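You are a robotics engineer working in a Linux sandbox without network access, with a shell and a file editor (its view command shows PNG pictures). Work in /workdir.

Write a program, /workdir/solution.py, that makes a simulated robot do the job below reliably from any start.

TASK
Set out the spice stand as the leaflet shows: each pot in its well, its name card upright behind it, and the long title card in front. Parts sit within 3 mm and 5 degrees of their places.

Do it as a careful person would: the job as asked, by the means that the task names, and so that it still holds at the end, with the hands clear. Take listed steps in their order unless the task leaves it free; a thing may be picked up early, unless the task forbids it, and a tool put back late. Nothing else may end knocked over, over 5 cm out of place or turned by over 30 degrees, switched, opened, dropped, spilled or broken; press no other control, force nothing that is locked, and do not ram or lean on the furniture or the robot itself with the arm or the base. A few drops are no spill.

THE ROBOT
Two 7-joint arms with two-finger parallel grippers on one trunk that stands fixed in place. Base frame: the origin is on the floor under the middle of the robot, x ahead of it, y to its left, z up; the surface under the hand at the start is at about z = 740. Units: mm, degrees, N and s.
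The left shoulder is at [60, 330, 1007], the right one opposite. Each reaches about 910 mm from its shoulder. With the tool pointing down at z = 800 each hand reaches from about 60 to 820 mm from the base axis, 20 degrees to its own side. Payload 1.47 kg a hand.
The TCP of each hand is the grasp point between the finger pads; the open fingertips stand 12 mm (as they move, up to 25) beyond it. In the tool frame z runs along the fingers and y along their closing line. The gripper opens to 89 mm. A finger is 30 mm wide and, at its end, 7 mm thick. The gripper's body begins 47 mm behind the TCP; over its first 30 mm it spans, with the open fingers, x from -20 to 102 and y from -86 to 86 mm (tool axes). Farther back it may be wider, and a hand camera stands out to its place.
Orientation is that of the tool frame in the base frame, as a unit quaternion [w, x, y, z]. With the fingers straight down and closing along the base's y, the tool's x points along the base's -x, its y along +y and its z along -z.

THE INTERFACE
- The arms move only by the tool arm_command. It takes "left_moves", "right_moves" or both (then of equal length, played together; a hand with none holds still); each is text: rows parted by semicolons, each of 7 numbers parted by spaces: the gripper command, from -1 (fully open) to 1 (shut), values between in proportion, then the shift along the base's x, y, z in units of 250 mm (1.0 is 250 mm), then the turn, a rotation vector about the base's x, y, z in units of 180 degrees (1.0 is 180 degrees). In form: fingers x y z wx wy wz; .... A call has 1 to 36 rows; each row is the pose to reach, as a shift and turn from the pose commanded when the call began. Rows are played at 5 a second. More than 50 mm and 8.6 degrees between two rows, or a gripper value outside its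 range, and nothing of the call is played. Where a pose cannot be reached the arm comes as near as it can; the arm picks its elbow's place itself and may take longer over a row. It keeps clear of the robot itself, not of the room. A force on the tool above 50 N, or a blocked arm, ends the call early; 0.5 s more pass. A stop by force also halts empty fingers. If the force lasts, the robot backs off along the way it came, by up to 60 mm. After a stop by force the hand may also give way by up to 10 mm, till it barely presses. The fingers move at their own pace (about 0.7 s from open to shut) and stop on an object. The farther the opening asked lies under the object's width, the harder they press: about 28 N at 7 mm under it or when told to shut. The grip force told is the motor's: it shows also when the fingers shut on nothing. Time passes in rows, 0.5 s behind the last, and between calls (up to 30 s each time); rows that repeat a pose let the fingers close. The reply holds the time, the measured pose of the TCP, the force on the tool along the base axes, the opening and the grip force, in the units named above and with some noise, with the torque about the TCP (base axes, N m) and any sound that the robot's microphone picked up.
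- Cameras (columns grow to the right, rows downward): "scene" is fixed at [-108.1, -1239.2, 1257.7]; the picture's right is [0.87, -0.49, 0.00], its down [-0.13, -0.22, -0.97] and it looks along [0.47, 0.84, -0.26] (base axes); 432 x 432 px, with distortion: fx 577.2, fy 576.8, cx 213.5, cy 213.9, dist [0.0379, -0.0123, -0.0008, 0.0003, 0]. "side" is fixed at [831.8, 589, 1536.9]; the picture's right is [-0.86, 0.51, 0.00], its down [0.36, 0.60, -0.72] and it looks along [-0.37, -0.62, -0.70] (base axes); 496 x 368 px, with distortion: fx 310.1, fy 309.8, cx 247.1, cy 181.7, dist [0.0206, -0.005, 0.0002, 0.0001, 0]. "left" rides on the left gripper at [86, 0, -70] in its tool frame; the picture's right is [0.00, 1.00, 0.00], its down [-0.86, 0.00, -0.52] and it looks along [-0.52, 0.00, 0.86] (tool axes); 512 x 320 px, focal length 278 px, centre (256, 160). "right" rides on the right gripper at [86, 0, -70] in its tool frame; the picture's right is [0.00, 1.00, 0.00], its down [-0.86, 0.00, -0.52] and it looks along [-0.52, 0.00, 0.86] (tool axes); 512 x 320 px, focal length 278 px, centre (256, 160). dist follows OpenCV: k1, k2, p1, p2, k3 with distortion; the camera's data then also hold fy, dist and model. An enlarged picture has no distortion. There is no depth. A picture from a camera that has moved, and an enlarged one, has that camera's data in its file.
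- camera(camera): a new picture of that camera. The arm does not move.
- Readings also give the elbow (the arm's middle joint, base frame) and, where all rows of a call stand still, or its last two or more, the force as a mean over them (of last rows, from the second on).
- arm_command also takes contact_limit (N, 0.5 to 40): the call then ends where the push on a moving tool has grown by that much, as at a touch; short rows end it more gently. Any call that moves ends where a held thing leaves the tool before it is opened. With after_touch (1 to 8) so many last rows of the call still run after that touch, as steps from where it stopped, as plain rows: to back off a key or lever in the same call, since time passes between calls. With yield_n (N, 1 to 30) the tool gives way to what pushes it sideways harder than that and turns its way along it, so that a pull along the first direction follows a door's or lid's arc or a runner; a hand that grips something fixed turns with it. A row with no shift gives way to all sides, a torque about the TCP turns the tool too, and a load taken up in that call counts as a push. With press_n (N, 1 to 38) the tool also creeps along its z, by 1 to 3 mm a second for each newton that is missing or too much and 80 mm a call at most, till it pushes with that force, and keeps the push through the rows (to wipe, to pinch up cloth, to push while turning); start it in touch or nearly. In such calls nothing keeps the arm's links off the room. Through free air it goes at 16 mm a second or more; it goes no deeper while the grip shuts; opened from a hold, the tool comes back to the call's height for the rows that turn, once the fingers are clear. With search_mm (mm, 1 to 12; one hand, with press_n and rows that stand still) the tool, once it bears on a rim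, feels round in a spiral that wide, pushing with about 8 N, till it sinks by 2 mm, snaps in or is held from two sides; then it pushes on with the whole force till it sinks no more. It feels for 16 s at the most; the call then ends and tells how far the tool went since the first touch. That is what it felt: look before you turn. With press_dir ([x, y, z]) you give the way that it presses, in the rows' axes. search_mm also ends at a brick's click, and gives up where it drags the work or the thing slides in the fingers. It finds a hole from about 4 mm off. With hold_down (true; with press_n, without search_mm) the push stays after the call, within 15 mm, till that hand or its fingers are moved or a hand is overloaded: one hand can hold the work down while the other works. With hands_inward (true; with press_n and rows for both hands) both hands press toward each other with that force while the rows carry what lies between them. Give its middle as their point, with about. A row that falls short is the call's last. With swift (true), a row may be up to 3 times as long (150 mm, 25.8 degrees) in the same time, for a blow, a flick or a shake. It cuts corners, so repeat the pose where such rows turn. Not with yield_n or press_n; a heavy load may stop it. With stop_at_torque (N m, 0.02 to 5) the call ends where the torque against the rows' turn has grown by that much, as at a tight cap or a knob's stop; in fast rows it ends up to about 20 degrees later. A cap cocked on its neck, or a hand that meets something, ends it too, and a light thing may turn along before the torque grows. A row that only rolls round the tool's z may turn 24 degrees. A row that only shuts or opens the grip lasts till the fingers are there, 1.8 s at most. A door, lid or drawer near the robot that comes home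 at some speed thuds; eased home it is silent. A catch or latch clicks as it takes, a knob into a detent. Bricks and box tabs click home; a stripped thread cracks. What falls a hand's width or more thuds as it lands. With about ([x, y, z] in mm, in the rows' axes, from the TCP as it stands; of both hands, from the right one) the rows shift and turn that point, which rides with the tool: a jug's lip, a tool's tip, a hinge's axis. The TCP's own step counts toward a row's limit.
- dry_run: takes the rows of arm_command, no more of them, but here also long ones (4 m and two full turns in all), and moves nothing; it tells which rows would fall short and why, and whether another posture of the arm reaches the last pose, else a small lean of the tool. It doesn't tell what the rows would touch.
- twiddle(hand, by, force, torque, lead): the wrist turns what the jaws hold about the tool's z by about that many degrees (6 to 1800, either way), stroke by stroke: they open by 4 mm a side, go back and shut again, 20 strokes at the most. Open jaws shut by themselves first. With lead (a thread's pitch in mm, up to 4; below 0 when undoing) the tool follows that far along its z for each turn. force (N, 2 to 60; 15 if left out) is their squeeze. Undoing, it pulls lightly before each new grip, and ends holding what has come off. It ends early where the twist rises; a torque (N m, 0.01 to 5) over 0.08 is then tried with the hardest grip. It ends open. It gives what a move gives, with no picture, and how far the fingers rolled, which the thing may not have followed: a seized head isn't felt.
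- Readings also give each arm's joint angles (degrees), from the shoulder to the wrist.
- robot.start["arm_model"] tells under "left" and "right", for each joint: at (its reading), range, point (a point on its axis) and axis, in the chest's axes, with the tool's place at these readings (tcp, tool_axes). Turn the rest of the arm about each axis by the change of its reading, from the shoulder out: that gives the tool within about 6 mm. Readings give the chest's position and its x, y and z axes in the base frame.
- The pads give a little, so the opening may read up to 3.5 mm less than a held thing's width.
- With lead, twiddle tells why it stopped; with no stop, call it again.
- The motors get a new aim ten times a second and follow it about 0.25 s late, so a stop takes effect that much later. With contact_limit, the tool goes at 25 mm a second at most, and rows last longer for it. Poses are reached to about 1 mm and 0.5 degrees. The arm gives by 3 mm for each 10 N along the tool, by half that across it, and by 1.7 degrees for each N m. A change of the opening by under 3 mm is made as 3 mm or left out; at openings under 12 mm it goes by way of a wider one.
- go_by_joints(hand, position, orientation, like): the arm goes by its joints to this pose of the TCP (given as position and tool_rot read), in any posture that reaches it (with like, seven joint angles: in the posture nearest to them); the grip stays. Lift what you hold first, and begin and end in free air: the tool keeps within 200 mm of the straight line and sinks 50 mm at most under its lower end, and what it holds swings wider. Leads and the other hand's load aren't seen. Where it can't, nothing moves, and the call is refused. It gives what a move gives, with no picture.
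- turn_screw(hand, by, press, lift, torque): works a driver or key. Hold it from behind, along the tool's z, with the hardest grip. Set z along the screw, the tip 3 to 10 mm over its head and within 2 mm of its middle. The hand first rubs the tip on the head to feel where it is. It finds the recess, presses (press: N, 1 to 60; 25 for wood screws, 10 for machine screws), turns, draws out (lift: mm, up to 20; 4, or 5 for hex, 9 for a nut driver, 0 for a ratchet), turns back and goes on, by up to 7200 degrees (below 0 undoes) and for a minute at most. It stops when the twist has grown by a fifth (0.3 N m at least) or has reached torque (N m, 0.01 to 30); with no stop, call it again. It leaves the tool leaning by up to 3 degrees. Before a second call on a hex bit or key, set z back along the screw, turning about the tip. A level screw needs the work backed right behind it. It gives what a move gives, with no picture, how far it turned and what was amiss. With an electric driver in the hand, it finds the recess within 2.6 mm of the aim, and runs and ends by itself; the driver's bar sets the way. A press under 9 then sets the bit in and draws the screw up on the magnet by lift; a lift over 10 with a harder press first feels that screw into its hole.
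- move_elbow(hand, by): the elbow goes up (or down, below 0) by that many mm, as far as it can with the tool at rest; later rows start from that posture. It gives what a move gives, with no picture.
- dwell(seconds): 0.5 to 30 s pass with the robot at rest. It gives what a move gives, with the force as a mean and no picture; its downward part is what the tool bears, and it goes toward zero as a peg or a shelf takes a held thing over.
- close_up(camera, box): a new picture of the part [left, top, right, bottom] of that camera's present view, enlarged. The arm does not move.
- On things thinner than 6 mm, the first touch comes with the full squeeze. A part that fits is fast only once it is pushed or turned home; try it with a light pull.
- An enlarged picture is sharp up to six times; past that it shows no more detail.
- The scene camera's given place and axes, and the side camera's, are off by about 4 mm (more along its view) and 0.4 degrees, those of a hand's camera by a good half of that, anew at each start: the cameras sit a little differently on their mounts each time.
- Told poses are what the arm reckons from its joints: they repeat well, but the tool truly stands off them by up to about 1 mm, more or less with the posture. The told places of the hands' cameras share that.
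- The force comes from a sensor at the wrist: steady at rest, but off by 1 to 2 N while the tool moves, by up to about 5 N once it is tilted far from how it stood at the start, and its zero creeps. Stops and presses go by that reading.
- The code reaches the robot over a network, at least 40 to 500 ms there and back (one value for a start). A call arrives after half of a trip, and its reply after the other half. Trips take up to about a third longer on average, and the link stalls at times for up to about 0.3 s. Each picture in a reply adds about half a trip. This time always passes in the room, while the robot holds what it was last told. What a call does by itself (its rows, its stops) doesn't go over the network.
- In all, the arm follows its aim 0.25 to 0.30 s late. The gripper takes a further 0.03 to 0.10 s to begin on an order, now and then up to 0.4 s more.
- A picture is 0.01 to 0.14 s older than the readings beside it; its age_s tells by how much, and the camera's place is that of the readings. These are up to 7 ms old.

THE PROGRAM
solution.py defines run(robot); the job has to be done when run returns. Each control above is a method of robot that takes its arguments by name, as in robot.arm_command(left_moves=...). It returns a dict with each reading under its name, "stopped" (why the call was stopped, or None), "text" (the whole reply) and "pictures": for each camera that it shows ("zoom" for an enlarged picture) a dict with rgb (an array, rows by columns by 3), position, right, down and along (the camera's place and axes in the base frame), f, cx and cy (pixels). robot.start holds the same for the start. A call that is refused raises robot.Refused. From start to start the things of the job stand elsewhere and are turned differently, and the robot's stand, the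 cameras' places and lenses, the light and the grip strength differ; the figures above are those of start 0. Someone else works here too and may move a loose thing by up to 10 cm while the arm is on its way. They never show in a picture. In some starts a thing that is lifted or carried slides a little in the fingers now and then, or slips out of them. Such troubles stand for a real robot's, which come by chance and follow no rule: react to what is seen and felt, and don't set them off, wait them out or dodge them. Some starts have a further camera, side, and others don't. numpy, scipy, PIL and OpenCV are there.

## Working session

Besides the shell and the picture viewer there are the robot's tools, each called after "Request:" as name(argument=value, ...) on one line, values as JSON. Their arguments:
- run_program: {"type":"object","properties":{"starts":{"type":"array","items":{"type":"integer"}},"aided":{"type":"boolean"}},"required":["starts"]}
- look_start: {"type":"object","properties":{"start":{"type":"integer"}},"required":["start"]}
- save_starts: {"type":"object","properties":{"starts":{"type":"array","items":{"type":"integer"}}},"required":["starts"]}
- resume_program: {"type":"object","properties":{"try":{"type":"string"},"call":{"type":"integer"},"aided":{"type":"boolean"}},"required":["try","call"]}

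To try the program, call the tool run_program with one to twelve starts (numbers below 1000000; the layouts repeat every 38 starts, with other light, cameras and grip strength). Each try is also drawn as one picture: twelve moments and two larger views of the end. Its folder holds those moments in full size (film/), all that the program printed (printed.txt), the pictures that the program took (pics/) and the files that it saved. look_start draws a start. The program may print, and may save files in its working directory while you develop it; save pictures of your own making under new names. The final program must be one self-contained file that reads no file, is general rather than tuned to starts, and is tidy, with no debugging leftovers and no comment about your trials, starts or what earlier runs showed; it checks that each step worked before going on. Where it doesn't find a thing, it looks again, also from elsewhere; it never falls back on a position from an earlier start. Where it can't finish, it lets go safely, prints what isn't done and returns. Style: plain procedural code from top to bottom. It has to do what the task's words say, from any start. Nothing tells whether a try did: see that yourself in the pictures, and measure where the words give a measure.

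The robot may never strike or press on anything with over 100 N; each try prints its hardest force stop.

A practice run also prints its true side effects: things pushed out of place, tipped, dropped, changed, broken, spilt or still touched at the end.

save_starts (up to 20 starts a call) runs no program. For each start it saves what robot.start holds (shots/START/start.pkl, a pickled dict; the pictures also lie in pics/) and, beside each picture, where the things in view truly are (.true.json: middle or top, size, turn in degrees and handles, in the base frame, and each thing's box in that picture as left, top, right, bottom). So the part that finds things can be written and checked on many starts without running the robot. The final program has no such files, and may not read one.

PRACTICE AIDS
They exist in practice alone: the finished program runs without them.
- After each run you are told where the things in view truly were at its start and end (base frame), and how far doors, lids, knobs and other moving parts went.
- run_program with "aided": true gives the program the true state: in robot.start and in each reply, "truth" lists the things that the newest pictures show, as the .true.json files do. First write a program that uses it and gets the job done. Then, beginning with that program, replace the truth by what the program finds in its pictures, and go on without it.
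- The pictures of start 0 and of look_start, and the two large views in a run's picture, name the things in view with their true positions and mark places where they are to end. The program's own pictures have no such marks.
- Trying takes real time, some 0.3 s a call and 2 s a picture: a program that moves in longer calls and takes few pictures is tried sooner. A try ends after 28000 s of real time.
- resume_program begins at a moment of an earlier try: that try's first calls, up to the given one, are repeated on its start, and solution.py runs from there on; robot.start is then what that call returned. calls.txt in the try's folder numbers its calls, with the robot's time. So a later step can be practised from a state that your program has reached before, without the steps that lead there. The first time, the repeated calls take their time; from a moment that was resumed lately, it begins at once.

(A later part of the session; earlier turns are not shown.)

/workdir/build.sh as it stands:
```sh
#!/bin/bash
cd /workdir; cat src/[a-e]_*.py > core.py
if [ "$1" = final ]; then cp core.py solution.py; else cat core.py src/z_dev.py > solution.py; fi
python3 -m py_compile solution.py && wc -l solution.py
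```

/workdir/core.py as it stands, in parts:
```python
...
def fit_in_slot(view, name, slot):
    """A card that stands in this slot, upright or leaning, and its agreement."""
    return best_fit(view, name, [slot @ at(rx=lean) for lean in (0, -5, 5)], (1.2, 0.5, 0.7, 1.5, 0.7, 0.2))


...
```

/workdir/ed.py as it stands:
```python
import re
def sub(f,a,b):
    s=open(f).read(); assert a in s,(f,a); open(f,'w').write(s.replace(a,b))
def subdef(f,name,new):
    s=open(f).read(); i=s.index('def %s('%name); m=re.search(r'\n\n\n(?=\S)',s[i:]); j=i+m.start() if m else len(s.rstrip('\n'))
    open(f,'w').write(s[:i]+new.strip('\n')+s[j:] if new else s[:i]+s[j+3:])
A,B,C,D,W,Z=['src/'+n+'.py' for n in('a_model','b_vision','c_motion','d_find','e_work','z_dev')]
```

```bash
cd /workdir && head -36 runs/044_start19/log.txt | cut -c1-150
```

```text
 267.8 PART sumac card
 267.8   park right [ 561. -479. 1020.] [ -19.    9.    2.   98.   -0.   74. -121.] 
 270.3   mv l [644.  27. 953.] e [-0.2 -0.1  0.3] 0.2 sl 56 roll 43 w 88.4 F [ 0.  1. -0.] j [13 37 24]  
 270.3   fit v1 stand [576.1 109.1 740.   -0.   -0.  -94.5] q 0.91
 270.3   fit v1 sumac card [650.9  27.7 783.    4.2  -4.4 -94.5] q 0.01
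 270.3 SITS v1 sumac card unseen  TRUE tilt 7
 272.1   park left [ 559.  481. 1020.] [ -19.    8.    2.   98.   -0.   74. -122.] 
 276.2   mv r [ 516. -154. 1025.] e [ 0.4 -1.4 -0.2] 0.3 sl 204 roll 328 w 88.9 F [-1.  0.  0.] j [ 2 -6 21]  
 276.2   fit v2 rack [ 633.6 -173.4  740.    -0.    -0.   -92.7] q 0.85
 282.2   mv l [505.  41. 979.] e [-0.   0.1  0.2] 0.1 sl 276 roll 34 w 88.4 F [ 1.  0. -1.] j [ 0 -6 36]  
 286.6   mv r [ 633. -175.  887.] e [-0.4 -0.2  0.2] 0.2 sl 122 roll 253 w 14.1 F [-0.  0.  0.] j [ 3 27 12]  
 286.6   fit v3 rack [ 633.5 -173.8  740.    -0.    -0.   -92.8] q 0.87
 286.6   fit v3 sumac card [ 633.5 -173.4  751.9   -3.5    3.4  -92.7] q 0.71
 288.1   mv r [ 641. -175.  855.] e [-0.3 -0.5 -0.1] 0.2 sl 103 roll 253 w 14.1 F [-1.  0.  0.] j [ 3 34 12]  
 290.7   mv r [ 638. -175.  817.] e [-0.9 -0.5 -0.1] 0.2 sl 111 roll 253 w 14.1 F [-1.  0.  0.] j [ 4 37 12]  
 290.7   lower short 0.0
 292.4   mv r [ 638. -175.  817.] e [0. 0. 0.] 0.0 sl 111 roll 253 w 2.4 F [-1.  0.  0.] j [ 4 37 12]  
 293.8   mv r [ 638. -175.  832.] e [-0.2  0.1 -0. ] 0.3 sl 109 roll 253 w 2.4 F [-1.  0. -0.] j [ 3 36 12]  
 295.4   mv r [ 638. -175.  895.] e [-0.5 -0.4  0.3] 0.1 sl 97 roll 252 w 2.4 F [-1.  0. -0.] j [ 3 31 13]  
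 297.9   mv r [650.  28. 895.] e [-0.4 -0.5  0.7] 0.3 sl 33 roll 234 w 2.4 F [-1.  0.  0.] j [22 48 13]  
 299.6   mv r [651.  28. 879.] e [-0.1 -0.2 -0.1] 0.3 sl 36 roll 234 w 2.4 F [-1.  0.  0.] j [22 49 13]  
 299.6   fit v4 stand [575.5 109.3 740.   -0.   -0.  -94.6] q 0.92
 299.6   fit v5 stand [576.2 109.1 740.3   0.    0.  -94.6] q 0.92
 299.6   fit v5 sumac card [650.8  27.7 814.9   0.3   0.1 -94.8] q 0.85
 299.6 HELD sumac card [ 1.13  0.01  0.83  0.    0.23 -0.  ]
 301.4   mv r [650.  29. 866.] e [-0.4 -0.1  0.4] 0.3 sl 38 roll 234 w 2.4 F [-1.  0.  0.] j [22 49 13]  
 304.0   mv r [650.  29. 847.] e [-0.6 -0.2 -0. ] 0.3 sl 40 roll 234 w 2.4 F [-1.  0.  0.] j [22 50 13]  
 304.0   lower short -0.0
 305.4   mv r [650.  29. 847.] e [0. 0. 0.] 0.0 sl 41 roll 234 w 12.8 F [-1.  0.  0.] j [22 50 13]  
 307.7   mv r [650.  29. 847.] e [-0.1  0.   0.1] 0.0 sl 40 roll 234 w 4.0 F [-1.  0.  0.] j [22 50 13]  
 309.1   mv r [650.  29. 847.] e [0. 0. 0.] 0.0 sl 40 roll 234 w 12.8 F [-1.  0.  0.] j [22 50 13]  
 310.3   mv r [650.  28. 876.] e [-0.3 -0.2 -0.4] 0.2 sl 37 roll 234 w 12.8 F [-0.  0. -0.] j [22 49 13]  
 312.1   mv r [650.  28. 916.] e [-0.7 -0.1 -0.2] 0.2 sl 28 roll 234 w 12.8 F [-0.  0.  0.] j [23 48 14]  
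 312.1   fit v6 stand [575.9 109.4 740.   -0.   -0.  -94.6] q 0.89
 312.1   fit v6 sumac card [650.8  29.6 783.1  -0.2  -0.  -94.6] q 0.85
 312.1 SITS v6 sumac card right [-0.5  0.1  0.1 -0.1 -0.1  0. ] TRUE tilt 0
```

```bash
cd /workdir && python3 - <<'EOF'
from ed import *
sub(B,'for lean in (0, -5, 5)]','for lean in (0, -6, 6)]')
EOF
./build.sh
```

```text
1482 solution.py
```

Request:
run_program(starts=[21,23,25,26,27,28,29,30,34,35,37,38], aided=true)

```text
start 21: the program ran to its end; ended at 552 s after 292 calls; force stops 0; side effects: none; picture: runs/045_start21/film.png
truly, at the start (base frame, mm): spice stand middle [667.0, 71.0, 768.0], turned -87.0 degrees; paprika pot middle [693.0, 276.0, 771.0], turned -91.0 degrees; paprika name card middle [753.0, -259.0, 785.0], turned -88.0 degrees; turmeric pot middle [615.0, 360.0, 771.0], turned -91.0 degrees; turmeric name card middle [747.0, -115.0, 785.0], turned -88.0 degrees; oregano pot middle [773.0, 275.0, 771.0], turned -91.0 degrees; oregano name card middle [667.0, -118.0, 785.0], turned -88.0 degrees; salt pot middle [695.0, 358.0, 771.0], turned -91.0 degrees; salt name card middle [673.0, -262.0, 785.0], turned -88.0 degrees; pepper pot middle [595.0, 287.0, 771.0], turned 94.0 degrees; pepper name card middle [750.0, -187.0, 785.0], turned -88.0 degrees; sumac pot middle [775.0, 357.0, 771.0], turned -91.0 degrees; sumac name card middle [670.0, -190.0, 785.0], turned -88.0 degrees; long title card middle [590.0, -193.0, 771.0], turned -88.0 degrees; blue lead middle [606.0, -610.0, 743.0]; yellow lead middle [606.0, -760.0, 743.0]
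truly, at the end (base frame, mm): spice stand middle [634.0, 72.0, 768.0], turned -87.0 degrees; paprika pot middle [587.0, 143.0, 776.0], turned -106.0 degrees; paprika name card middle [626.0, 145.0, 790.0], turned -87.0 degrees; turmeric pot middle [590.0, 70.0, 776.0], turned -118.0 degrees; turmeric name card middle [631.0, 72.0, 790.0], turned -88.0 degrees; oregano pot middle [593.0, -3.0, 776.0], turned -110.0 degrees; oregano name card middle [633.0, -1.0, 790.0], turned -87.0 degrees; salt pot middle [672.0, 147.0, 802.0], turned -107.0 degrees; salt name card middle [711.0, 149.0, 816.0], turned -87.0 degrees; pepper pot middle [675.0, 74.0, 802.0], turned 77.0 degrees; pepper name card middle [714.0, 76.0, 816.0], turned -87.0 degrees; sumac pot middle [678.0, 1.0, 802.0], turned -100.0 degrees; sumac name card middle [718.0, 3.0, 816.0], turned -87.0 degrees; long title card middle [547.0, 69.0, 765.0], turned -87.0 degrees; red lead middle [606.0, -460.0, 743.0]; blue lead middle [606.0, -610.0, 743.0]
real 325 s [' []'] straighten 0 ['The spice stand is set out.'] VERDICT ok worst 2.2

start 23: the program ran to its end; ended at 916 s after 452 calls; force stops 0; side effects: none; picture: runs/045_start23/film.png
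truly, at the start (base frame, mm): spice stand middle [670.0, -40.0, 768.0], turned -89.0 degrees; paprika pot middle [673.0, 170.0, 771.0], turned -94.0 degrees; paprika name card middle [763.0, -371.0, 785.0], turned -81.0 degrees; turmeric pot middle [599.0, 257.0, 771.0], turned -94.0 degrees; turmeric name card middle [740.0, -229.0, 785.0], turned -81.0 degrees; oregano pot middle [753.0, 165.0, 771.0], turned -94.0 degrees; oregano name card middle [661.0, -242.0, 785.0], turned -81.0 degrees; salt pot middle [678.0, 252.0, 771.0], turned -94.0 degrees; salt name card middle [684.0, -384.0, 785.0], turned -81.0 degrees; pepper pot middle [605.0, 155.0, 771.0], turned 109.0 degrees; pepper name card middle [752.0, -300.0, 785.0], turned -81.0 degrees; sumac pot middle [758.0, 247.0, 771.0], turned -94.0 degrees; sumac name card middle [673.0, -313.0, 785.0], turned -81.0 degrees; long title card middle [594.0, -325.0, 771.0], turned -81.0 degrees; red lead middle [606.0, -560.0, 743.0]; blue lead middle [606.0, -710.0, 743.0]
truly, at the end (base frame, mm): spice stand middle [585.0, -2.0, 768.0], turned -88.0 degrees; paprika pot middle [540.0, 70.0, 776.0], turned -81.0 degrees; paprika name card middle [578.0, 71.0, 790.0], turned -88.0 degrees; turmeric pot middle [542.0, -3.0, 776.0], turned -168.0 degrees; turmeric name card middle [581.0, -2.0, 790.0], turned -88.0 degrees; oregano pot middle [544.0, -77.0, 776.0], turned -82.0 degrees; oregano name card middle [586.0, -75.0, 790.0], turned -88.0 degrees; salt pot middle [625.0, 73.0, 802.0], turned -100.0 degrees; salt name card middle [663.0, 75.0, 816.0], turned -88.0 degrees; pepper pot middle [628.0, -1.0, 802.0], turned 5.0 degrees; pepper name card middle [666.0, 1.0, 816.0], turned -89.0 degrees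; sumac pot middle [628.0, -75.0, 808.0], turned -33.0 degrees; sumac name card middle [668.0, -73.0, 816.0], turned -89.0 degrees; long title card middle [498.0, -5.0, 765.0], turned -88.0 degrees; red lead middle [606.0, -560.0, 743.0]; red plug middle [715.0, -523.0, 747.0], turned -90.0 degrees
real 533 s [" ['salt card', 'turmeric card']", ' []'] straighten 2 ['Trouble: the stand is not where it was.', 'Trouble: the salt pot does not go into its place.', 'Trouble: the salt pot does not go into its place.', 'Trouble: the turmeric pot slipped out of the fingers.', 'Trouble: the turmeric pot slipped out of the fingers.', 'The spice stand is set out.'] VERDICT ['sumac pot [ 0. -2.  6.] tilt 21', 'oregano card [-1.  2.  0.] tilt 4'] worst 6.2

start 25: the program ran to its end; ended at 1138 s after 468 calls; force stops 0; side effects: none; picture: runs/045_start25/film.png
truly, at the start (base frame, mm): spice stand middle [677.0, -25.0, 768.0], turned -92.0 degrees; paprika pot middle [679.0, 158.0, 771.0], turned -90.0 degrees; paprika name card middle [771.0, -360.0, 785.0], turned -83.0 degrees; turmeric pot middle [604.0, 260.0, 771.0], turned 175.0 degrees; turmeric name card middle [752.0, -217.0, 785.0], turned -83.0 degrees; oregano pot middle [759.0, 158.0, 771.0], turned -90.0 degrees; oregano name card middle [673.0, -227.0, 785.0], turned -83.0 degrees; salt pot middle [679.0, 240.0, 771.0], turned -90.0 degrees; salt name card middle [692.0, -370.0, 785.0], turned -83.0 degrees; pepper pot middle [599.0, 157.0, 771.0], turned -90.0 degrees; pepper name card middle [762.0, -288.0, 785.0], turned -83.0 degrees; sumac pot middle [759.0, 240.0, 771.0], turned -90.0 degrees; sumac name card middle [682.0, -299.0, 785.0], turned -83.0 degrees; long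 title card middle [603.0, -309.0, 771.0], turned -83.0 degrees; grey card board middle [682.0, -299.0, 752.0], turned -83.0 degrees; grey pot board middle [679.0, 199.0, 746.0], turned -90.0 degrees
truly, at the end (base frame, mm): spice stand middle [575.0, -25.0, 768.0], turned -92.0 degrees; paprika pot middle [535.0, 50.0, 776.0], turned -101.0 degrees; paprika name card middle [709.0, -258.0, 761.0], turned -102.0 degrees; turmeric pot middle [532.0, -24.0, 776.0], turned 144.0 degrees; turmeric name card middle [752.0, -217.0, 785.0], turned -83.0 degrees; oregano pot middle [530.0, -98.0, 776.0], turned -92.0 degrees; oregano name card middle [669.0, -228.0, 785.0], turned -83.0 degrees; salt pot middle [620.0, 48.0, 802.0], turned -112.0 degrees; salt name card middle [658.0, 46.0, 816.0], turned -92.0 degrees; pepper pot middle [617.0, -27.0, 802.0], turned -101.0 degrees; pepper name card middle [658.0, -27.0, 816.0], turned -92.0 degrees; sumac pot middle [614.0, -101.0, 802.0], turned -131.0 degrees; sumac name card middle [653.0, -102.0, 816.0], turned -92.0 degrees; long title card middle [603.0, -309.0, 771.0], turned -83.0 degrees; red lead middle [606.0, -560.0, 743.0]; red plug middle [715.0, -523.0, 747.0], turned -90.0 degrees
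real 610 s [] straighten 0 ['Trouble: the paprika card slipped out of the fingers.', 'Trouble: the paprika card slipped out of the fingers.', 'Trouble: the paprika card could not be taken.', 'Trouble: the paprika card could not be taken.', 'Trouble: the paprika card could not be taken.', 'Not finished: the trouble does not go away.', 'Not in place: paprika card, turmeric card, oregano card, title card'] VERDICT ['pepper card [-1.  2.  0.] tilt 4', 'paprika card [302. 146. -29.] tilt 80', 'turmeric card [186. 188.  -5.] tilt 0', 'oregano card [126. 105.  -5.] tilt 7', 'title card [283. 125.   6.] tilt 0'] worst 336.9

start 26: the program ran to its end; ended at 525 s after 301 calls; force stops 0; side effects: none; picture: runs/045_start26/film.png
truly, at the start (base frame, mm): spice stand middle [629.0, 68.0, 768.0], turned -90.0 degrees; paprika pot middle [636.0, 245.0, 771.0], turned 110.0 degrees; paprika name card middle [715.0, -255.0, 785.0], turned -81.0 degrees; turmeric pot middle [572.0, 349.0, 771.0], turned -90.0 degrees; turmeric name card middle [692.0, -112.0, 785.0], turned -81.0 degrees; oregano pot middle [743.0, 254.0, 771.0], turned 7.0 degrees; oregano name card middle [613.0, -125.0, 785.0], turned -81.0 degrees; salt pot middle [652.0, 349.0, 771.0], turned -90.0 degrees; salt name card middle [636.0, -267.0, 785.0], turned -81.0 degrees; pepper pot middle [572.0, 267.0, 771.0], turned -90.0 degrees; pepper name card middle [704.0, -184.0, 785.0], turned -81.0 degrees; sumac pot middle [732.0, 349.0, 771.0], turned -90.0 degrees; sumac name card middle [625.0, -196.0, 785.0], turned -81.0 degrees; long title card middle [546.0, -209.0, 771.0], turned -81.0 degrees; blue lead middle [556.0, -610.0, 743.0]; yellow lead middle [556.0,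 -760.0, 743.0]
truly, at the end (base frame, mm): spice stand middle [595.0, 64.0, 768.0], turned -90.0 degrees; paprika pot middle [552.0, 138.0, 776.0], turned 100.0 degrees; paprika name card middle [591.0, 138.0, 790.0], turned -90.0 degrees; turmeric pot middle [553.0, 64.0, 776.0], turned -119.0 degrees; turmeric name card middle [591.0, 64.0, 790.0], turned -90.0 degrees; oregano pot middle [552.0, -10.0, 776.0], turned -19.0 degrees; oregano name card middle [591.0, -10.0, 790.0], turned -90.0 degrees; salt pot middle [637.0, 138.0, 802.0], turned -110.0 degrees; salt name card middle [676.0, 138.0, 816.0], turned -90.0 degrees; pepper pot middle [636.0, 64.0, 802.0], turned -80.0 degrees; pepper name card middle [676.0, 64.0, 816.0], turned -90.0 degrees; sumac pot middle [637.0, -10.0, 802.0], turned -120.0 degrees; sumac name card middle [676.0, -10.0, 816.0], turned -90.0 degrees; long title card middle [508.0, 64.0, 765.0], turned -90.0 degrees; red lead middle [556.0, -460.0, 743.0]; red plug middle [665.0, -498.0, 747.0], turned -90.0 degrees
real 331 s [' []'] straighten 0 ['Trouble: the turmeric card slipped out of the fingers.', 'The spice stand is set out.'] VERDICT ok worst 1.0

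start 27: the program ran to its end; ended at 471 s after 267 calls; force stops 0; side effects: none; picture: runs/045_start27/film.png
truly, at the start (base frame, mm): spice stand middle [631.0, 12.0, 768.0], turned -97.0 degrees; paprika pot middle [607.0, 207.0, 771.0], turned -91.0 degrees; paprika name card middle [705.0, -334.0, 785.0], turned -86.0 degrees; turmeric pot middle [536.0, 285.0, 771.0], turned 83.0 degrees; turmeric name card middle [694.0, -190.0, 785.0], turned -86.0 degrees; oregano pot middle [688.0, 218.0, 771.0], turned -179.0 degrees; oregano name card middle [615.0, -196.0, 785.0], turned -86.0 degrees; salt pot middle [609.0, 289.0, 771.0], turned -91.0 degrees; salt name card middle [625.0, -340.0, 785.0], turned -86.0 degrees; pepper pot middle [527.0, 209.0, 771.0], turned -91.0 degrees; pepper name card middle [700.0, -262.0, 785.0], turned -86.0 degrees; sumac pot middle [689.0, 287.0, 771.0], turned -91.0 degrees; sumac name card middle [620.0, -268.0, 785.0], turned -86.0 degrees; long title card middle [540.0, -273.0, 771.0], turned -86.0 degrees; blue lead middle [556.0, -660.0, 743.0]; yellow lead middle [556.0, -810.0, 743.0]
truly, at the end (base frame, mm): spice stand middle [631.0, 12.0, 768.0], turned -97.0 degrees; paprika pot middle [598.0, 91.0, 776.0], turned -109.0 degrees; paprika name card middle [636.0, 86.0, 790.0], turned -98.0 degrees; turmeric pot middle [588.0, 18.0, 776.0], turned 66.0 degrees; turmeric name card middle [626.0, 13.0, 790.0], turned -97.0 degrees; oregano pot middle [578.0, -56.0, 776.0], turned 153.0 degrees; oregano name card middle [617.0, -60.0, 790.0], turned -97.0 degrees; salt pot middle [682.0, 80.0, 802.0], turned -109.0 degrees; salt name card middle [720.0, 75.0, 816.0], turned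 -97.0 degrees; pepper pot middle [672.0, 6.0, 802.0], turned -99.0 degrees; pepper name card middle [711.0, 2.0, 816.0], turned -98.0 degrees; sumac pot middle [662.0, -67.0, 802.0], turned -149.0 degrees; sumac name card middle [701.0, -72.0, 816.0], turned -97.0 degrees; long title card middle [545.0, 23.0, 765.0], turned -97.0 degrees; red lead middle [556.0, -510.0, 743.0]; red plug middle [665.0, -473.0, 747.0], turned -90.0 degrees
real 294 s [' []'] straighten 0 ['The spice stand is set out.'] VERDICT ok worst 1.7

start 28: the program ran to its end; ended at 664 s after 313 calls; force stops 0; side effects: none; picture: runs/045_start28/film.png
truly, at the start (base frame, mm): spice stand middle [666.0, 56.0, 768.0], turned -86.0 degrees; paprika pot middle [689.0, 249.0, 771.0], turned -35.0 degrees; paprika name card middle [733.0, -274.0, 785.0], turned -93.0 degrees; turmeric pot middle [587.0, 333.0, 771.0], turned -81.0 degrees; turmeric name card middle [740.0, -130.0, 785.0], turned -93.0 degrees; oregano pot middle [758.0, 278.0, 771.0], turned -81.0 degrees; oregano name card middle [660.0, -127.0, 785.0], turned -93.0 degrees; salt pot middle [666.0, 346.0, 771.0], turned -81.0 degrees; salt name card middle [653.0, -271.0, 785.0], turned -93.0 degrees; pepper pot middle [600.0, 252.0, 771.0], turned -81.0 degrees; pepper name card middle [737.0, -202.0, 785.0], turned -93.0 degrees; sumac pot middle [745.0, 359.0, 771.0], turned -81.0 degrees; sumac name card middle [657.0, -199.0, 785.0], turned -93.0 degrees; long title card middle [577.0, -195.0, 771.0], turned -93.0 degrees; blue lead middle [606.0, -610.0, 743.0]; yellow lead middle [606.0, -760.0, 743.0]
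truly, at the end (base frame, mm): spice stand middle [633.0, 56.0, 768.0], turned -86.0 degrees; paprika pot middle [584.0, 126.0, 776.0], turned -37.0 degrees; paprika name card middle [623.0, 128.0, 790.0], turned -85.0 degrees; turmeric pot middle [589.0, 53.0, 776.0], turned -117.0 degrees; turmeric name card middle [630.0, 55.0, 790.0], turned -86.0 degrees; oregano pot middle [595.0, -21.0, 776.0], turned -109.0 degrees; oregano name card middle [634.0, -17.0, 790.0], turned -86.0 degrees; salt pot middle [669.0, 132.0, 802.0], turned -105.0 degrees; salt name card middle [708.0, 135.0, 816.0], turned -86.0 degrees; pepper pot middle [674.0, 59.0, 802.0], turned -96.0 degrees; pepper name card middle [713.0, 62.0, 816.0], turned -86.0 degrees; sumac pot middle [680.0, -14.0, 802.0], turned -120.0 degrees; sumac name card middle [719.0, -11.0, 816.0], turned -86.0 degrees; long title card middle [546.0, 49.0, 765.0], turned -86.0 degrees; red lead middle [606.0, -460.0, 743.0]; blue lead middle [606.0, -610.0, 743.0]
real 388 s [' []'] straighten 0 ['Trouble: the sumac card slipped out of the fingers.', 'The spice stand is set out.'] VERDICT ok worst 1.8

start 29: the program ran to its end; ended at 524 s after 291 calls; force stops 0; side effects: none; picture: runs/045_start29/film.png
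truly, at the start (base frame, mm): spice stand middle [640.0, 19.0, 768.0], turned -87.0 degrees; paprika pot middle [643.0, 200.0, 771.0], turned -90.0 degrees; paprika name card middle [708.0, -332.0, 785.0], turned -97.0 degrees; turmeric pot middle [563.0, 282.0, 771.0], turned -90.0 degrees; turmeric name card middle [725.0, -189.0, 785.0], turned -97.0 degrees; oregano pot middle [723.0, 200.0, 771.0], turned -90.0 degrees; oregano name card middle [645.0, -179.0, 785.0], turned -97.0 degrees; salt pot middle [643.0, 282.0, 771.0], turned -90.0 degrees; salt name card middle [629.0, -322.0, 785.0], turned -97.0 degrees; pepper pot middle [563.0, 200.0, 771.0], turned -90.0 degrees; pepper name card middle [717.0, -260.0, 785.0], turned -97.0 degrees; sumac pot middle [723.0, 282.0, 771.0], turned -90.0 degrees; sumac name card middle [637.0, -251.0, 785.0], turned -97.0 degrees; long title card middle [558.0, -242.0, 771.0], turned -97.0 degrees; grey card board middle [637.0, -251.0, 752.0], turned -97.0 degrees; grey pot board middle [643.0, 241.0, 746.0], turned -90.0 degrees
truly, at the end (base frame, mm): spice stand middle [603.0, 18.0, 768.0], turned -87.0 degrees; paprika pot middle [556.0, 90.0, 776.0], turned -93.0 degrees; paprika name card middle [596.0, 91.0, 790.0], turned -87.0 degrees; turmeric pot middle [561.0, 16.0, 776.0], turned -118.0 degrees; turmeric name card middle [599.0, 17.0, 790.0], turned -87.0 degrees; oregano pot middle [563.0, -58.0, 776.0], turned -98.0 degrees; oregano name card middle [604.0, -56.0, 790.0], turned -87.0 degrees; salt pot middle [641.0, 94.0, 802.0], turned -108.0 degrees; salt name card middle [680.0, 96.0, 816.0], turned -87.0 degrees; pepper pot middle [645.0, 20.0, 802.0], turned -97.0 degrees; pepper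 name card middle [684.0, 22.0, 816.0], turned -87.0 degrees; sumac pot middle [648.0, -54.0, 802.0], turned -138.0 degrees; sumac name card middle [688.0, -52.0, 816.0], turned -87.0 degrees; long title card middle [516.0, 13.0, 765.0], turned -87.0 degrees; red lead middle [556.0, -510.0, 743.0]; red plug middle [665.0, -473.0, 747.0], turned -90.0 degrees
real 323 s [' []'] straighten 0 ['The spice stand is set out.'] VERDICT ['oregano card [-0.  1.  0.] tilt 3'] worst 1.1

start 30: the program ran to its end; ended at 491 s after 277 calls; force stops 0; side effects: none; picture: runs/045_start30/film.png
truly, at the start (base frame, mm): spice stand middle [666.0, -27.0, 768.0], turned -97.0 degrees; paprika pot middle [665.0, 178.0, 771.0], turned -88.0 degrees; paprika name card middle [735.0, -357.0, 785.0], turned -91.0 degrees; turmeric pot middle [582.0, 257.0, 771.0], turned -88.0 degrees; turmeric name card middle [737.0, -213.0, 785.0], turned -91.0 degrees; oregano pot middle [745.0, 182.0, 771.0], turned -88.0 degrees; oregano name card middle [657.0, -212.0, 785.0], turned -91.0 degrees; salt pot middle [648.0, 260.0, 771.0], turned 127.0 degrees; salt name card middle [655.0, -356.0, 785.0], turned -91.0 degrees; pepper pot middle [579.0, 189.0, 771.0], turned 114.0 degrees; pepper name card middle [736.0, -285.0, 785.0], turned -91.0 degrees; sumac pot middle [742.0, 264.0, 771.0], turned -88.0 degrees; sumac name card middle [656.0, -284.0, 785.0], turned -91.0 degrees; long title card middle [576.0, -283.0, 771.0], turned -91.0 degrees; grey card board middle [656.0, -284.0, 752.0], turned -91.0 degrees; red lead middle [606.0, -560.0, 743.0]
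truly, at the end (base frame, mm): spice stand middle [630.0, -25.0, 768.0], turned -97.0 degrees; paprika pot middle [595.0, 53.0, 776.0], turned -94.0 degrees; paprika name card middle [634.0, 48.0, 790.0], turned -96.0 degrees; turmeric pot middle [588.0, -21.0, 776.0], turned -114.0 degrees; turmeric name card middle [626.0, -25.0, 790.0], turned -97.0 degrees; oregano pot middle [579.0, -94.0, 776.0], turned -104.0 degrees; oregano name card middle [618.0, -98.0, 790.0], turned -96.0 degrees; salt pot middle [680.0, 44.0, 802.0], turned 121.0 degrees; salt name card middle [719.0, 38.0, 816.0], turned -96.0 degrees; pepper pot middle [671.0, -31.0, 802.0], turned 87.0 degrees; pepper name card middle [710.0, -36.0, 816.0], turned -97.0 degrees; sumac pot middle [663.0, -103.0, 802.0], turned -154.0 degrees; sumac name card middle [702.0, -109.0, 816.0], turned -96.0 degrees; long title card middle [544.0, -16.0, 765.0], turned -96.0 degrees; red lead middle [606.0, -560.0, 743.0]; red plug middle [715.0, -523.0, 747.0], turned -90.0 degrees
real 301 s [' []'] straighten 0 ['The spice stand is set out.'] VERDICT ok worst 1.6

start 34: the program ran to its end; ended at 539 s after 277 calls; force stops 0; side effects: none; picture: runs/045_start34/film.png
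truly, at the start (base frame, mm): spice stand middle [595.0, 58.0, 768.0], turned -94.0 degrees; paprika pot middle [623.0, 259.0, 771.0], turned -102.0 degrees; paprika name card middle [705.0, -268.0, 785.0], turned -91.0 degrees; turmeric pot middle [562.0, 355.0, 771.0], turned -102.0 degrees; turmeric name card middle [708.0, -124.0, 785.0], turned -91.0 degrees; oregano pot middle [713.0, 232.0, 771.0], turned -168.0 degrees; oregano name card middle [628.0, -122.0, 785.0], turned -91.0 degrees; salt pot middle [651.0, 328.0, 771.0], turned 13.0 degrees; salt name card middle [625.0, -266.0, 785.0], turned -91.0 degrees; pepper pot middle [543.0, 265.0, 771.0], turned -31.0 degrees; pepper name card middle [707.0, -196.0, 785.0], turned -91.0 degrees; sumac pot middle [718.0, 323.0, 771.0], turned -102.0 degrees; sumac name card middle [627.0, -194.0, 785.0], turned -91.0 degrees; long title card middle [547.0, -193.0, 771.0], turned -91.0 degrees; blue lead middle [556.0, -610.0, 743.0]; yellow lead middle [556.0, -760.0, 743.0]
truly, at the end (base frame, mm): spice stand middle [595.0, 58.0, 768.0], turned -94.0 degrees; paprika pot middle [556.0, 134.0, 776.0], turned -115.0 degrees; paprika name card middle [595.0, 132.0, 790.0], turned -94.0 degrees; turmeric pot middle [553.0, 61.0, 776.0], turned -135.0 degrees; turmeric name card middle [591.0, 59.0, 790.0], turned -94.0 degrees; oregano pot middle [547.0, -13.0, 776.0], turned -172.0 degrees; oregano name card middle [586.0, -15.0, 790.0], turned -94.0 degrees; salt pot middle [641.0, 129.0, 802.0], turned 19.0 degrees; salt name card middle [680.0, 128.0, 816.0], turned -94.0 degrees; pepper pot middle [636.0, 56.0, 802.0], turned -44.0 degrees; pepper name card middle [676.0, 53.0, 816.0], turned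 -94.0 degrees; sumac pot middle [632.0, -18.0, 802.0], turned -135.0 degrees; sumac name card middle [671.0, -20.0, 816.0], turned -94.0 degrees; long title card middle [508.0, 64.0, 765.0], turned -94.0 degrees; red lead middle [556.0, -460.0, 743.0]; red plug middle [665.0, -498.0, 747.0], turned -90.0 degrees
real 319 s [" ['pepper card']"] straighten 0 ['The spice stand is set out.'] VERDICT ok worst 2.1

start 35: the program ran to its end; ended at 494 s after 282 calls; force stops 0; side effects: none; picture: runs/045_start35/film.png
truly, at the start (base frame, mm): spice stand middle [618.0, 67.0, 768.0], turned -85.0 degrees; paprika pot middle [652.0, 271.0, 771.0], turned 165.0 degrees; paprika name card middle [725.0, -268.0, 785.0], turned -85.0 degrees; turmeric pot middle [561.0, 358.0, 771.0], turned -86.0 degrees; turmeric name card middle [714.0, -125.0, 785.0], turned -85.0 degrees; oregano pot middle [726.0, 287.0, 771.0], turned -86.0 degrees; oregano name card middle [634.0, -131.0, 785.0], turned -85.0 degrees; salt pot middle [645.0, 356.0, 771.0], turned -56.0 degrees; salt name card middle [646.0, -275.0, 785.0], turned -85.0 degrees; pepper pot middle [567.0, 276.0, 771.0], turned -86.0 degrees; pepper name card middle [720.0, -196.0, 785.0], turned -85.0 degrees; sumac pot middle [721.0, 369.0, 771.0], turned -86.0 degrees; sumac name card middle [640.0, -203.0, 785.0], turned -85.0 degrees; long title card middle [560.0, -209.0, 771.0], turned -85.0 degrees; blue lead middle [556.0, -610.0, 743.0]; red lead middle [556.0, -460.0, 743.0]
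truly, at the end (base frame, mm): spice stand middle [582.0, 65.0, 768.0], turned -86.0 degrees; paprika pot middle [533.0, 136.0, 776.0], turned 149.0 degrees; paprika name card middle [572.0, 138.0, 790.0], turned -86.0 degrees; turmeric pot middle [539.0, 61.0, 776.0], turned -121.0 degrees; turmeric name card middle [578.0, 65.0, 790.0], turned -86.0 degrees; oregano pot middle [545.0, -12.0, 776.0], turned -112.0 degrees; oregano name card middle [583.0, -10.0, 790.0], turned -86.0 degrees; salt pot middle [618.0, 142.0, 802.0], turned -72.0 degrees; salt name card middle [657.0, 145.0, 816.0], turned -86.0 degrees; pepper pot middle [624.0, 68.0, 802.0], turned -102.0 degrees; pepper name card middle [663.0, 71.0, 816.0], turned -86.0 degrees; sumac pot middle [629.0, -6.0, 802.0], turned -122.0 degrees; sumac name card middle [668.0, -3.0, 816.0], turned -86.0 degrees; long title card middle [495.0, 58.0, 765.0], turned -86.0 degrees; red lead middle [556.0, -460.0, 743.0]; red plug middle [665.0, -498.0, 747.0], turned -90.0 degrees
real 314 s [" ['salt card']"] straighten 0 ['The spice stand is set out.'] VERDICT ok worst 1.0

start 37: the program ran to its end; ended at 555 s after 298 calls; force stops 0; side effects: none; picture: runs/045_start37/film.png
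truly, at the start (base frame, mm): spice stand middle [660.0, -32.0, 768.0], turned -96.0 degrees; paprika pot middle [662.0, 166.0, 771.0], turned -89.0 degrees; paprika name card middle [750.0, -359.0, 785.0], turned -90.0 degrees; turmeric pot middle [572.0, 230.0, 771.0], turned 37.0 degrees; turmeric name card middle [749.0, -215.0, 785.0], turned -90.0 degrees; oregano pot middle [742.0, 168.0, 771.0], turned -89.0 degrees; oregano name card middle [669.0, -216.0, 785.0], turned -90.0 degrees; salt pot middle [660.0, 248.0, 771.0], turned -89.0 degrees; salt name card middle [670.0, -360.0, 785.0], turned -90.0 degrees; pepper pot middle [582.0, 164.0, 771.0], turned -89.0 degrees; pepper name card middle [749.0, -287.0, 785.0], turned -90.0 degrees; sumac pot middle [730.0, 247.0, 771.0], turned -74.0 degrees; sumac name card middle [669.0, -288.0, 785.0], turned -90.0 degrees; long title card middle [589.0, -288.0, 771.0], turned -90.0 degrees; grey pot board middle [661.0, 207.0, 746.0], turned -89.0 degrees; red lead middle [606.0, -560.0, 743.0]
truly, at the end (base frame, mm): spice stand middle [625.0, -32.0, 768.0], turned -95.0 degrees; paprika pot middle [590.0, 46.0, 776.0], turned -93.0 degrees; paprika name card middle [628.0, 42.0, 790.0], turned -96.0 degrees; turmeric pot middle [583.0, -28.0, 776.0], turned 11.0 degrees; turmeric name card middle [621.0, -31.0, 790.0], turned -95.0 degrees; oregano pot middle [576.0, -102.0, 776.0], turned -114.0 degrees; oregano name card middle [614.0, -106.0, 790.0], turned -95.0 degrees; salt pot middle [674.0, 38.0, 802.0], turned -93.0 degrees; salt name card middle [713.0, 34.0, 816.0], turned -95.0 degrees; pepper pot middle [667.0, -36.0, 802.0], turned -114.0 degrees; pepper name card middle [706.0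, -39.0, 816.0], turned -96.0 degrees; sumac pot middle [659.0, -109.0, 802.0], turned -140.0 degrees; sumac name card middle [699.0, -113.0, 816.0], turned -95.0 degrees; long title card middle [538.0, -24.0, 765.0], turned -96.0 degrees; red lead middle [606.0, -560.0, 743.0]; red plug middle [715.0, -523.0, 747.0], turned -90.0 degrees
real 338 s [' []'] straighten 0 ['Trouble: the turmeric card slipped out of the fingers.', 'The spice stand is set out.'] VERDICT ok worst 1.5

start 38: the program ran to its end; ended at 580 s after 285 calls; force stops 0; side effects: none; picture: runs/045_start38/film.png
truly, at the start (base frame, mm): spice stand middle [627.0, 5.0, 768.0], turned -86.0 degrees; paprika pot middle [646.0, 225.0, 771.0], turned -83.0 degrees; paprika name card middle [704.0, -343.0, 785.0], turned -94.0 degrees; turmeric pot middle [556.0, 296.0, 771.0], turned -83.0 degrees; turmeric name card middle [713.0, -199.0, 785.0], turned -94.0 degrees; oregano pot middle [725.0, 235.0, 771.0], turned -83.0 degrees; oregano name card middle [633.0, -194.0, 785.0], turned -94.0 degrees; salt pot middle [619.0, 306.0, 771.0], turned -83.0 degrees; salt name card middle [624.0, -338.0, 785.0], turned -94.0 degrees; pepper pot middle [566.0, 215.0, 771.0], turned -83.0 degrees; pepper name card middle [708.0, -271.0, 785.0], turned -94.0 degrees; sumac pot middle [715.0, 316.0, 771.0], turned -83.0 degrees; sumac name card middle [629.0, -266.0, 785.0], turned -94.0 degrees; long title card middle [549.0, -261.0, 771.0], turned -94.0 degrees; grey pot board middle [641.0, 265.0, 746.0], turned -83.0 degrees; blue lead middle [556.0, -660.0, 743.0]
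truly, at the end (base frame, mm): spice stand middle [589.0, 2.0, 768.0], turned -87.0 degrees; paprika pot middle [542.0, 73.0, 776.0], turned -99.0 degrees; paprika name card middle [581.0, 75.0, 790.0], turned -87.0 degrees; turmeric pot middle [547.0, 0.0, 776.0], turned -106.0 degrees; turmeric name card middle [585.0, 2.0, 790.0], turned -87.0 degrees; oregano pot middle [551.0, -74.0, 776.0], turned -109.0 degrees; oregano name card middle [590.0, -72.0, 790.0], turned -87.0 degrees; salt pot middle [627.0, 78.0, 802.0], turned -90.0 degrees; salt name card middle [666.0, 81.0, 816.0], turned -87.0 degrees; pepper pot middle [631.0, 4.0, 802.0], turned -99.0 degrees; pepper name card middle [670.0, 7.0, 816.0], turned -87.0 degrees; sumac pot middle [635.0, -70.0, 802.0], turned -139.0 degrees; sumac name card middle [674.0, -67.0, 816.0], turned -87.0 degrees; long title card middle [503.0, -4.0, 765.0], turned -87.0 degrees; red lead middle [556.0, -510.0, 743.0]; red plug middle [665.0, -473.0, 747.0], turned -90.0 degrees
real 336 s [" ['salt card', 'pepper card']"] straighten 0 ['The spice stand is set out.'] VERDICT ok worst 1.7
```

```bash
cd /workdir && for s in 25 26 28 37 23; do echo "== $s"; grep -B3 -A1 "slipped" runs/045_start$s/log.txt | cut -c1-175; done
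```

```text
== 25
 423.8   lower short 0.1
 425.5   mv r [ 769. -356.  817.] e [0. 0. 0.] 0.0 sl 25 roll 275 w 2.4 F [-0.  0. -0.] j [ 2 58  0]  
 427.2   mv r [ 769. -356.  832.] e [ 0.2  0.1 -0.2] 0.2 sl 23 roll 275 w 2.4 F [-0.  0. -0.] j [ 2 57  0]  
Trouble: the paprika card slipped out of the fingers.
 430.0 REGROUP stopped in row 5 (right hand): the held thing left the tool; the commanded pose is now the measured one lost {'paprika card': array([ 772., -359.,  845.])}  rig
--
 474.2   mv r [ 769. -357.  816.] e [0. 0. 0.] 0.0 sl 26 roll 274 w 2.4 F [ 0.  0. -0.] j [ 1 58  2]  
 476.0   mv r [ 768. -357.  832.] e [-0.  -0.2 -0. ] 0.2 sl 25 roll 275 w 2.4 F [-0.  0. -0.] j [ 1 57  3]  
 479.2   mv r [ 768. -357.  924.] e [-0.2 -0.4 -0.6] 0.3 sl 17 roll 276 w 2.4 F [-0. -0. -0.] j [ 1 52  3]  
Trouble: the paprika card slipped out of the fingers.
 481.4 REGROUP stopped in row 7 (right hand): the held thing left the tool; the commanded pose is now the measured one lost {'paprika card': array([ 702., -216.,  859.])}  rig
== 26
 393.9   lower short 0.3
 395.3   mv r [ 693. -113.  817.] e [0. 0. 0.] 0.0 sl 52 roll 259 w 2.3 F [-0.  0. -0.] j [17 49  3]  
 396.7   mv r [ 693. -113.  831.] e [0.3 0.  0.7] 0.2 sl 51 roll 259 w 2.3 F [-0.  0. -0.] j [17 48  3]  
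Trouble: the turmeric card slipped out of the fingers.
 398.3 REGROUP stopped in row 4 (right hand): the held thing left the tool; the commanded pose is now the measured one lost {'turmeric card': array([ 692., -114.,  822.])}  ri
== 28
 294.2   lower short -0.1
 295.9   mv r [ 657. -199.  817.] e [0. 0. 0.] 0.0 sl 116 roll 256 w 2.3 F [-0.  0.  0.] j [ 9 36  2]  
 297.6   mv r [ 657. -199.  832.] e [ 0.  0. -0.] 0.2 sl 114 roll 256 w 2.3 F [-0.  0.  0.] j [ 9 34  2]  
Trouble: the sumac card slipped out of the fingers.
 299.3 REGROUP stopped in row 4 (right hand): the held thing left the tool; the commanded pose is now the measured one lost {'sumac card': array([ 658., -198.,  829.])}  right
== 37
 415.5   lower short -0.3
 417.0   mv r [ 749. -215.  817.] e [0. 0. 0.] 0.0 sl 29 roll 263 w 2.4 F [ 0. -0.  1.] j [-1 57 14]  
 418.5   mv r [ 748. -216.  832.] e [-0.1 -0.1  0.1] 0.2 sl 27 roll 263 w 2.4 F [ 0. -0.  0.] j [-1 56 14]  
Trouble: the turmeric card slipped out of the fingers.
 420.8 REGROUP stopped in row 5 (right hand): the held thing left the tool; the commanded pose is now the measured one lost {'turmeric card': array([ 750., -213.,  859.])}  ri
== 23
 479.7   mv l [598. 258. 809.] e [-0.1 -0.3  0.2] 0.1 sl 187 roll 69 w 44.4 F [-0.  0. -1.] j [ 4 25  5]  
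 479.7   park right [ 560. -480. 1020.] [ -14.    8.   -2.   98.    0.   74. -122.] 
 481.3   mv l [598. 258. 849.] e [-0.4 -0.1  0.4] 0.1 sl 181 roll 68 w 35.1 F [-1.  0. -0.] j [ 4 21  6]  
Trouble: the turmeric pot slipped out of the fingers.
 481.9 REGROUP stopped in row 1 (left hand): the held thing left the tool; the commanded pose is now the measured one lost {'turmeric pot': array([599., 259., 807.])}  left jo
--
 592.4   mv l [609. 390. 797.] e [0.2 0.4 0.1] 0.3 sl 180 roll 65 w 44.7 F [-1.  0. -1.] j [-34  32  32]  
 592.4   park right [ 560. -480. 1020.] [ -14.    8.   -2.   98.    0.   74. -122.] 
 594.6   mv l [610. 390. 849.] e [ 0.4 -0.5 -0.1] 0.2 sl 173 roll 64 w 44.7 F [-1.  0. -1.] j [-36  26  35]  
Trouble: the turmeric pot slipped out of the fingers.
 596.8 REGROUP stopped in row 8 (left hand): the held thing left the tool; the commanded pose is now the measured one lost {'turmeric pot': array([578., 205., 807.])}  left jo
```

```bash
cd /workdir && awk '/PART salt pot/{f=1} /PART pepper pot/{exit} f' runs/045_start23/log.txt | grep -v park | cut -c1-165 | head -60; grep "SITS.*sumac pot\|fit v.*sumac pot d\|INSPECT" runs/045_start23/log.txt | cut -c1-150
```

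```text
 114.2 PART salt pot
 118.5   mv l [677. 252. 864.] e [0.5 0.2 0.2] 0.4 sl 101 roll 68 w 60.0 F [-0.  0. -0.] j [ 0 34 12]  
 120.3   mv l [678. 253. 831.] e [ 0.4 -0.1  0.6] 0.4 sl 105 roll 68 w 60.0 F [-0.  0.  0.] j [ 0 37 11]  
 123.1   mv l [678. 253. 794.] e [ 0.3 -0.2 -0.3] 0.4 sl 109 roll 68 w 60.0 F [-0.  0.  0.] j [ 0 40 11]  
 123.1   lower short 0.2
 124.7   mv l [678. 252. 794.] e [0. 0. 0.] 0.0 sl 108 roll 69 w 44.4 F [-0.  0.  1.] j [ 0 40 11]  
 126.3   mv l [679. 253. 810.] e [-0.6 -0.5 -0.5] 0.2 sl 107 roll 68 w 44.4 F [-0.  1.  0.] j [ 0 39 11]  
 127.7   mv l [679. 253. 837.] e [-0.5 -0.4  0.1] 0.2 sl 104 roll 68 w 44.4 F [-0.  1. -0.] j [-1 36 12]  
 130.6   mv l [624.  76. 856.] e [-0.2 -0.1 -0.1] 0.2 sl 106 roll 68 w 44.4 F [-0.  0. -0.] j [11 35 18]  
 130.6   fit v14 stand [585.1  -0.8 740.    0.    0.  -88.2] q 0.93
 130.6   fit v14 salt pot d [ 4.6  0.2 -5.8  0.1  1.9  0. ] q 0.11
 130.6   fit v14 salt pot [619.5  71.  802.2   0.5  -0.8  42.6] q 0.53
 130.6 HELD salt pot [ -7.24  -0.86 -11.95   0.09  -1.     0.  ]
 132.4   mv l [623.  76. 860.] e [-0.1  0.2  0.3] 0.2 sl 106 roll 68 w 44.4 F [-1.  0. -1.] j [11 34 18]  
 134.0   mv l [630.  80. 867.] e [-0.5 -0.3  0.4] 0.1 sl 99 roll 66 w 44.4 F [-0.  0. -0.] j [10 35 19]  
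 134.0   fit v15 stand [585.   -0.7 740.    0.    0.  -88.2] q 0.94
 134.0   fit v15 salt pot d [ 6.4  0.1 -2.1 -0.1 -5.4  0. ] q 0.41
 134.0   fit v15 salt pot [633.5  81.7 818.8   5.9 -15.4  41.6] q 0.45
 134.0 HELD salt pot [ 10.94  -0.18   5.16  -0.   -16.26  -0.  ]
 136.7   mv l [632.  82. 862.] e [-0.3  0.2 -0.5] 0.2 sl 69 roll 63 w 44.4 F [ 0.  0. -0.] j [ 3 42 24]  
 136.7   fit v16 stand [584.8  -0.8 740.    0.    0.  -88.2] q 0.92
 136.7   fit v16 salt pot d [ 3.2  0.8 -3.3  0.1 -2.6 -0. ] q 0.58
 136.7   fit v16 salt pot [636.7  87.5 804.2   6.  -17.5  41.5] q 0.82
 136.7 HELD salt pot [ 17.05   1.55 -10.25  -0.42 -17.94  -0.05]
 138.5   mv l [632.  82. 870.] e [-0.2 -0.4 -0.3] 0.2 sl 67 roll 63 w 44.4 F [-0. -0.  0.] j [ 3 42 24]  
 140.4   mv l [633.  81. 871.] e [-0.2  0.2  0.4] 0.4 sl 28 roll 62 w 44.4 F [ 1. -0. -0.] j [ 0 55 28]  
 140.4   fit v17 stand [585.1  -0.7 740.    0.    0.  -88.3] q 0.90
 140.4   fit v17 salt pot d [-1.1  0.   1.2  0.   2.4 -0. ] q 0.84
 140.4 HELD salt pot [-1.06  0.01  1.2   0.03  2.4   0.  ]
 142.2   mv l [633.  80. 858.] e [-0.3  0.1  0.7] 0.3 sl 35 roll 62 w 44.4 F [ 1. -0.  0.] j [ 0 54 27]  
 144.5   mv l [633.  81. 847.] e [ 3.4  0.3 -6.4] 0.2 sl 35 roll 61 w 44.4 F [-0.  0.  1.] j [ 0 54 27] stopped in row 8 (left hand): the force on the tool changed b
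 144.5   lower short 7.3
 146.2   mv l [632.  80. 847.] e [ 3.5  0.3 -6.1] 0.2 sl 35 roll 61 w 44.4 F [-0.  0.  1.] j [ 0 54 27] stopped in row 5 (left hand): the force on the tool changed b
 146.2   lower short 7.1
 148.1   mv l [633.  80. 871.] e [-0.6 -0.5  0. ] 0.4 sl 31 roll 62 w 44.4 F [ 0. -0.  0.] j [ 0 54 28]  
 148.1   fit v18 stand [585.   -0.8 740.    0.    0.  -88.3] q 0.91
 148.1   fit v18 salt pot d [ 1.5 -0.  -1.1  0.  -2.5 -0. ] q 0.83
 148.1 HELD salt pot [ 1.49 -0.03 -1.12  0.05 -2.5  -0.  ]
 149.9   mv l [634.  82. 860.] e [-0.7  0.1 -0.7] 0.4 sl 28 roll 62 w 44.4 F [ 1. -0.  0.] j [ 0 56 28]  
 152.2   mv l [634.  81. 847.] e [ 2.7 -0.4 -5.9] 0.4 sl 29 roll 61 w 44.4 F [ 0. -1.  2.] j [ 0 57 28] stopped in row 7 (left hand): the force on the tool changed b
 152.2   lower short 6.5
 154.0   mv l [634.  81. 847.] e [ 3.1 -0.6 -5.6] 0.1 sl 29 roll 61 w 44.4 F [ 0. -0.  1.] j [ 0 57 28] stopped in row 5 (left hand): the force on the tool changed b
 154.0   lower short 6.4
 156.1   mv l [634.  81. 871.] e [-0.5  0.3  0.3] 0.2 sl 26 roll 62 w 44.4 F [ 1. -0.  0.] j [ 0 56 28]  
 156.1   fit v19 stand [584.9  -0.6 740.    0.    0.  -88.3] q 0.90
 156.1   fit v19 salt pot d [ 1.   0.2  0.1 -0.1 -1.6 -0. ] q 0.85
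 156.1 HELD salt pot [ 1.    0.19  0.09 -0.05 -1.6   0.  ]
 157.9   mv l [634.  82. 859.] e [-0.1 -0.   0.1] 0.3 sl 23 roll 62 w 44.4 F [ 1. -0. -0.] j [ 0 58 28]  
 160.2   mv l [633.  81. 846.] e [ 3.4  0.3 -4.4] 0.3 sl 25 roll 61 w 44.4 F [ 0. -1.  1.] j [ 0 59 28] stopped in row 8 (left hand): the force on the tool changed b
 160.2   lower short 5.6
 161.9   mv l [633.  82. 846.] e [ 3.2  0.3 -4.6] 0.4 sl 24 roll 61 w 44.4 F [ 0. -1.  2.] j [ 0 59 28] stopped in row 5 (left hand): the force on the tool changed b
 161.9   lower short 5.6
 164.0   mv l [634.  82. 871.] e [-0.4  0.2 -0.4] 0.0 sl 21 roll 62 w 44.4 F [ 1. -1.  0.] j [ 0 58 28]  
Trouble: the salt pot does not go into its place.
 164.0 REGROUP None lost {}  left joints allow a turn about the tool's z of: [60.0, -310.0] 
 166.1   mv l [633.  82. 955.] e [-0.  -0.   0.2] 0.3 sl 14 roll 64 w 44.4 F [ 0. -0.  0.] j [ 0 53 30]  
 172.9   mv r [ 466.   -0. 1025.] e [0.1 0.2 0.1] 0.3 sl 171 roll 320 w 88.8 F [ 0. -0.  0.] j [12  2 31]  
 172.9   fit v20 stand [584.2  -2.2 740.    0.    0.  -88.4] q 0.93
 172.9 PULL [0. 0. 0.]
 172.9 PART salt pot
 321.9   fit v37 sumac pot d [-0.5  0.4  0.2 -0.1  1.1 -0. ] q 0.79
 331.9   fit v38 sumac pot d [ 0.4 -0.2 -0.1 -0.4 -0.3 -0. ] q 0.94
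 331.9 SITS v38 sumac pot right [ 0.4 -0.2 -0.1 -0.4 -0.3 -0. ] TRUE tilt 0
 842.4   fit v93 sumac pot d [ 1.9 -0.3  0.   0.2  0.3 -0. ] q 0.72
 842.4 SITS v93 sumac pot right [ 1.9 -0.3  0.   0.2  0.3 -0. ] TRUE tilt 21
 842.4 INSPECT ['salt card', 'turmeric card']
 912.1   fit v100 sumac pot d [ 0.7 -1.4 -0.2  0.6  0.2  0. ] q 0.70
 912.1 SITS v100 sumac pot right [ 0.7 -1.4 -0.2  0.6  0.2  0. ] TRUE tilt 21
 912.1 INSPECT []
```

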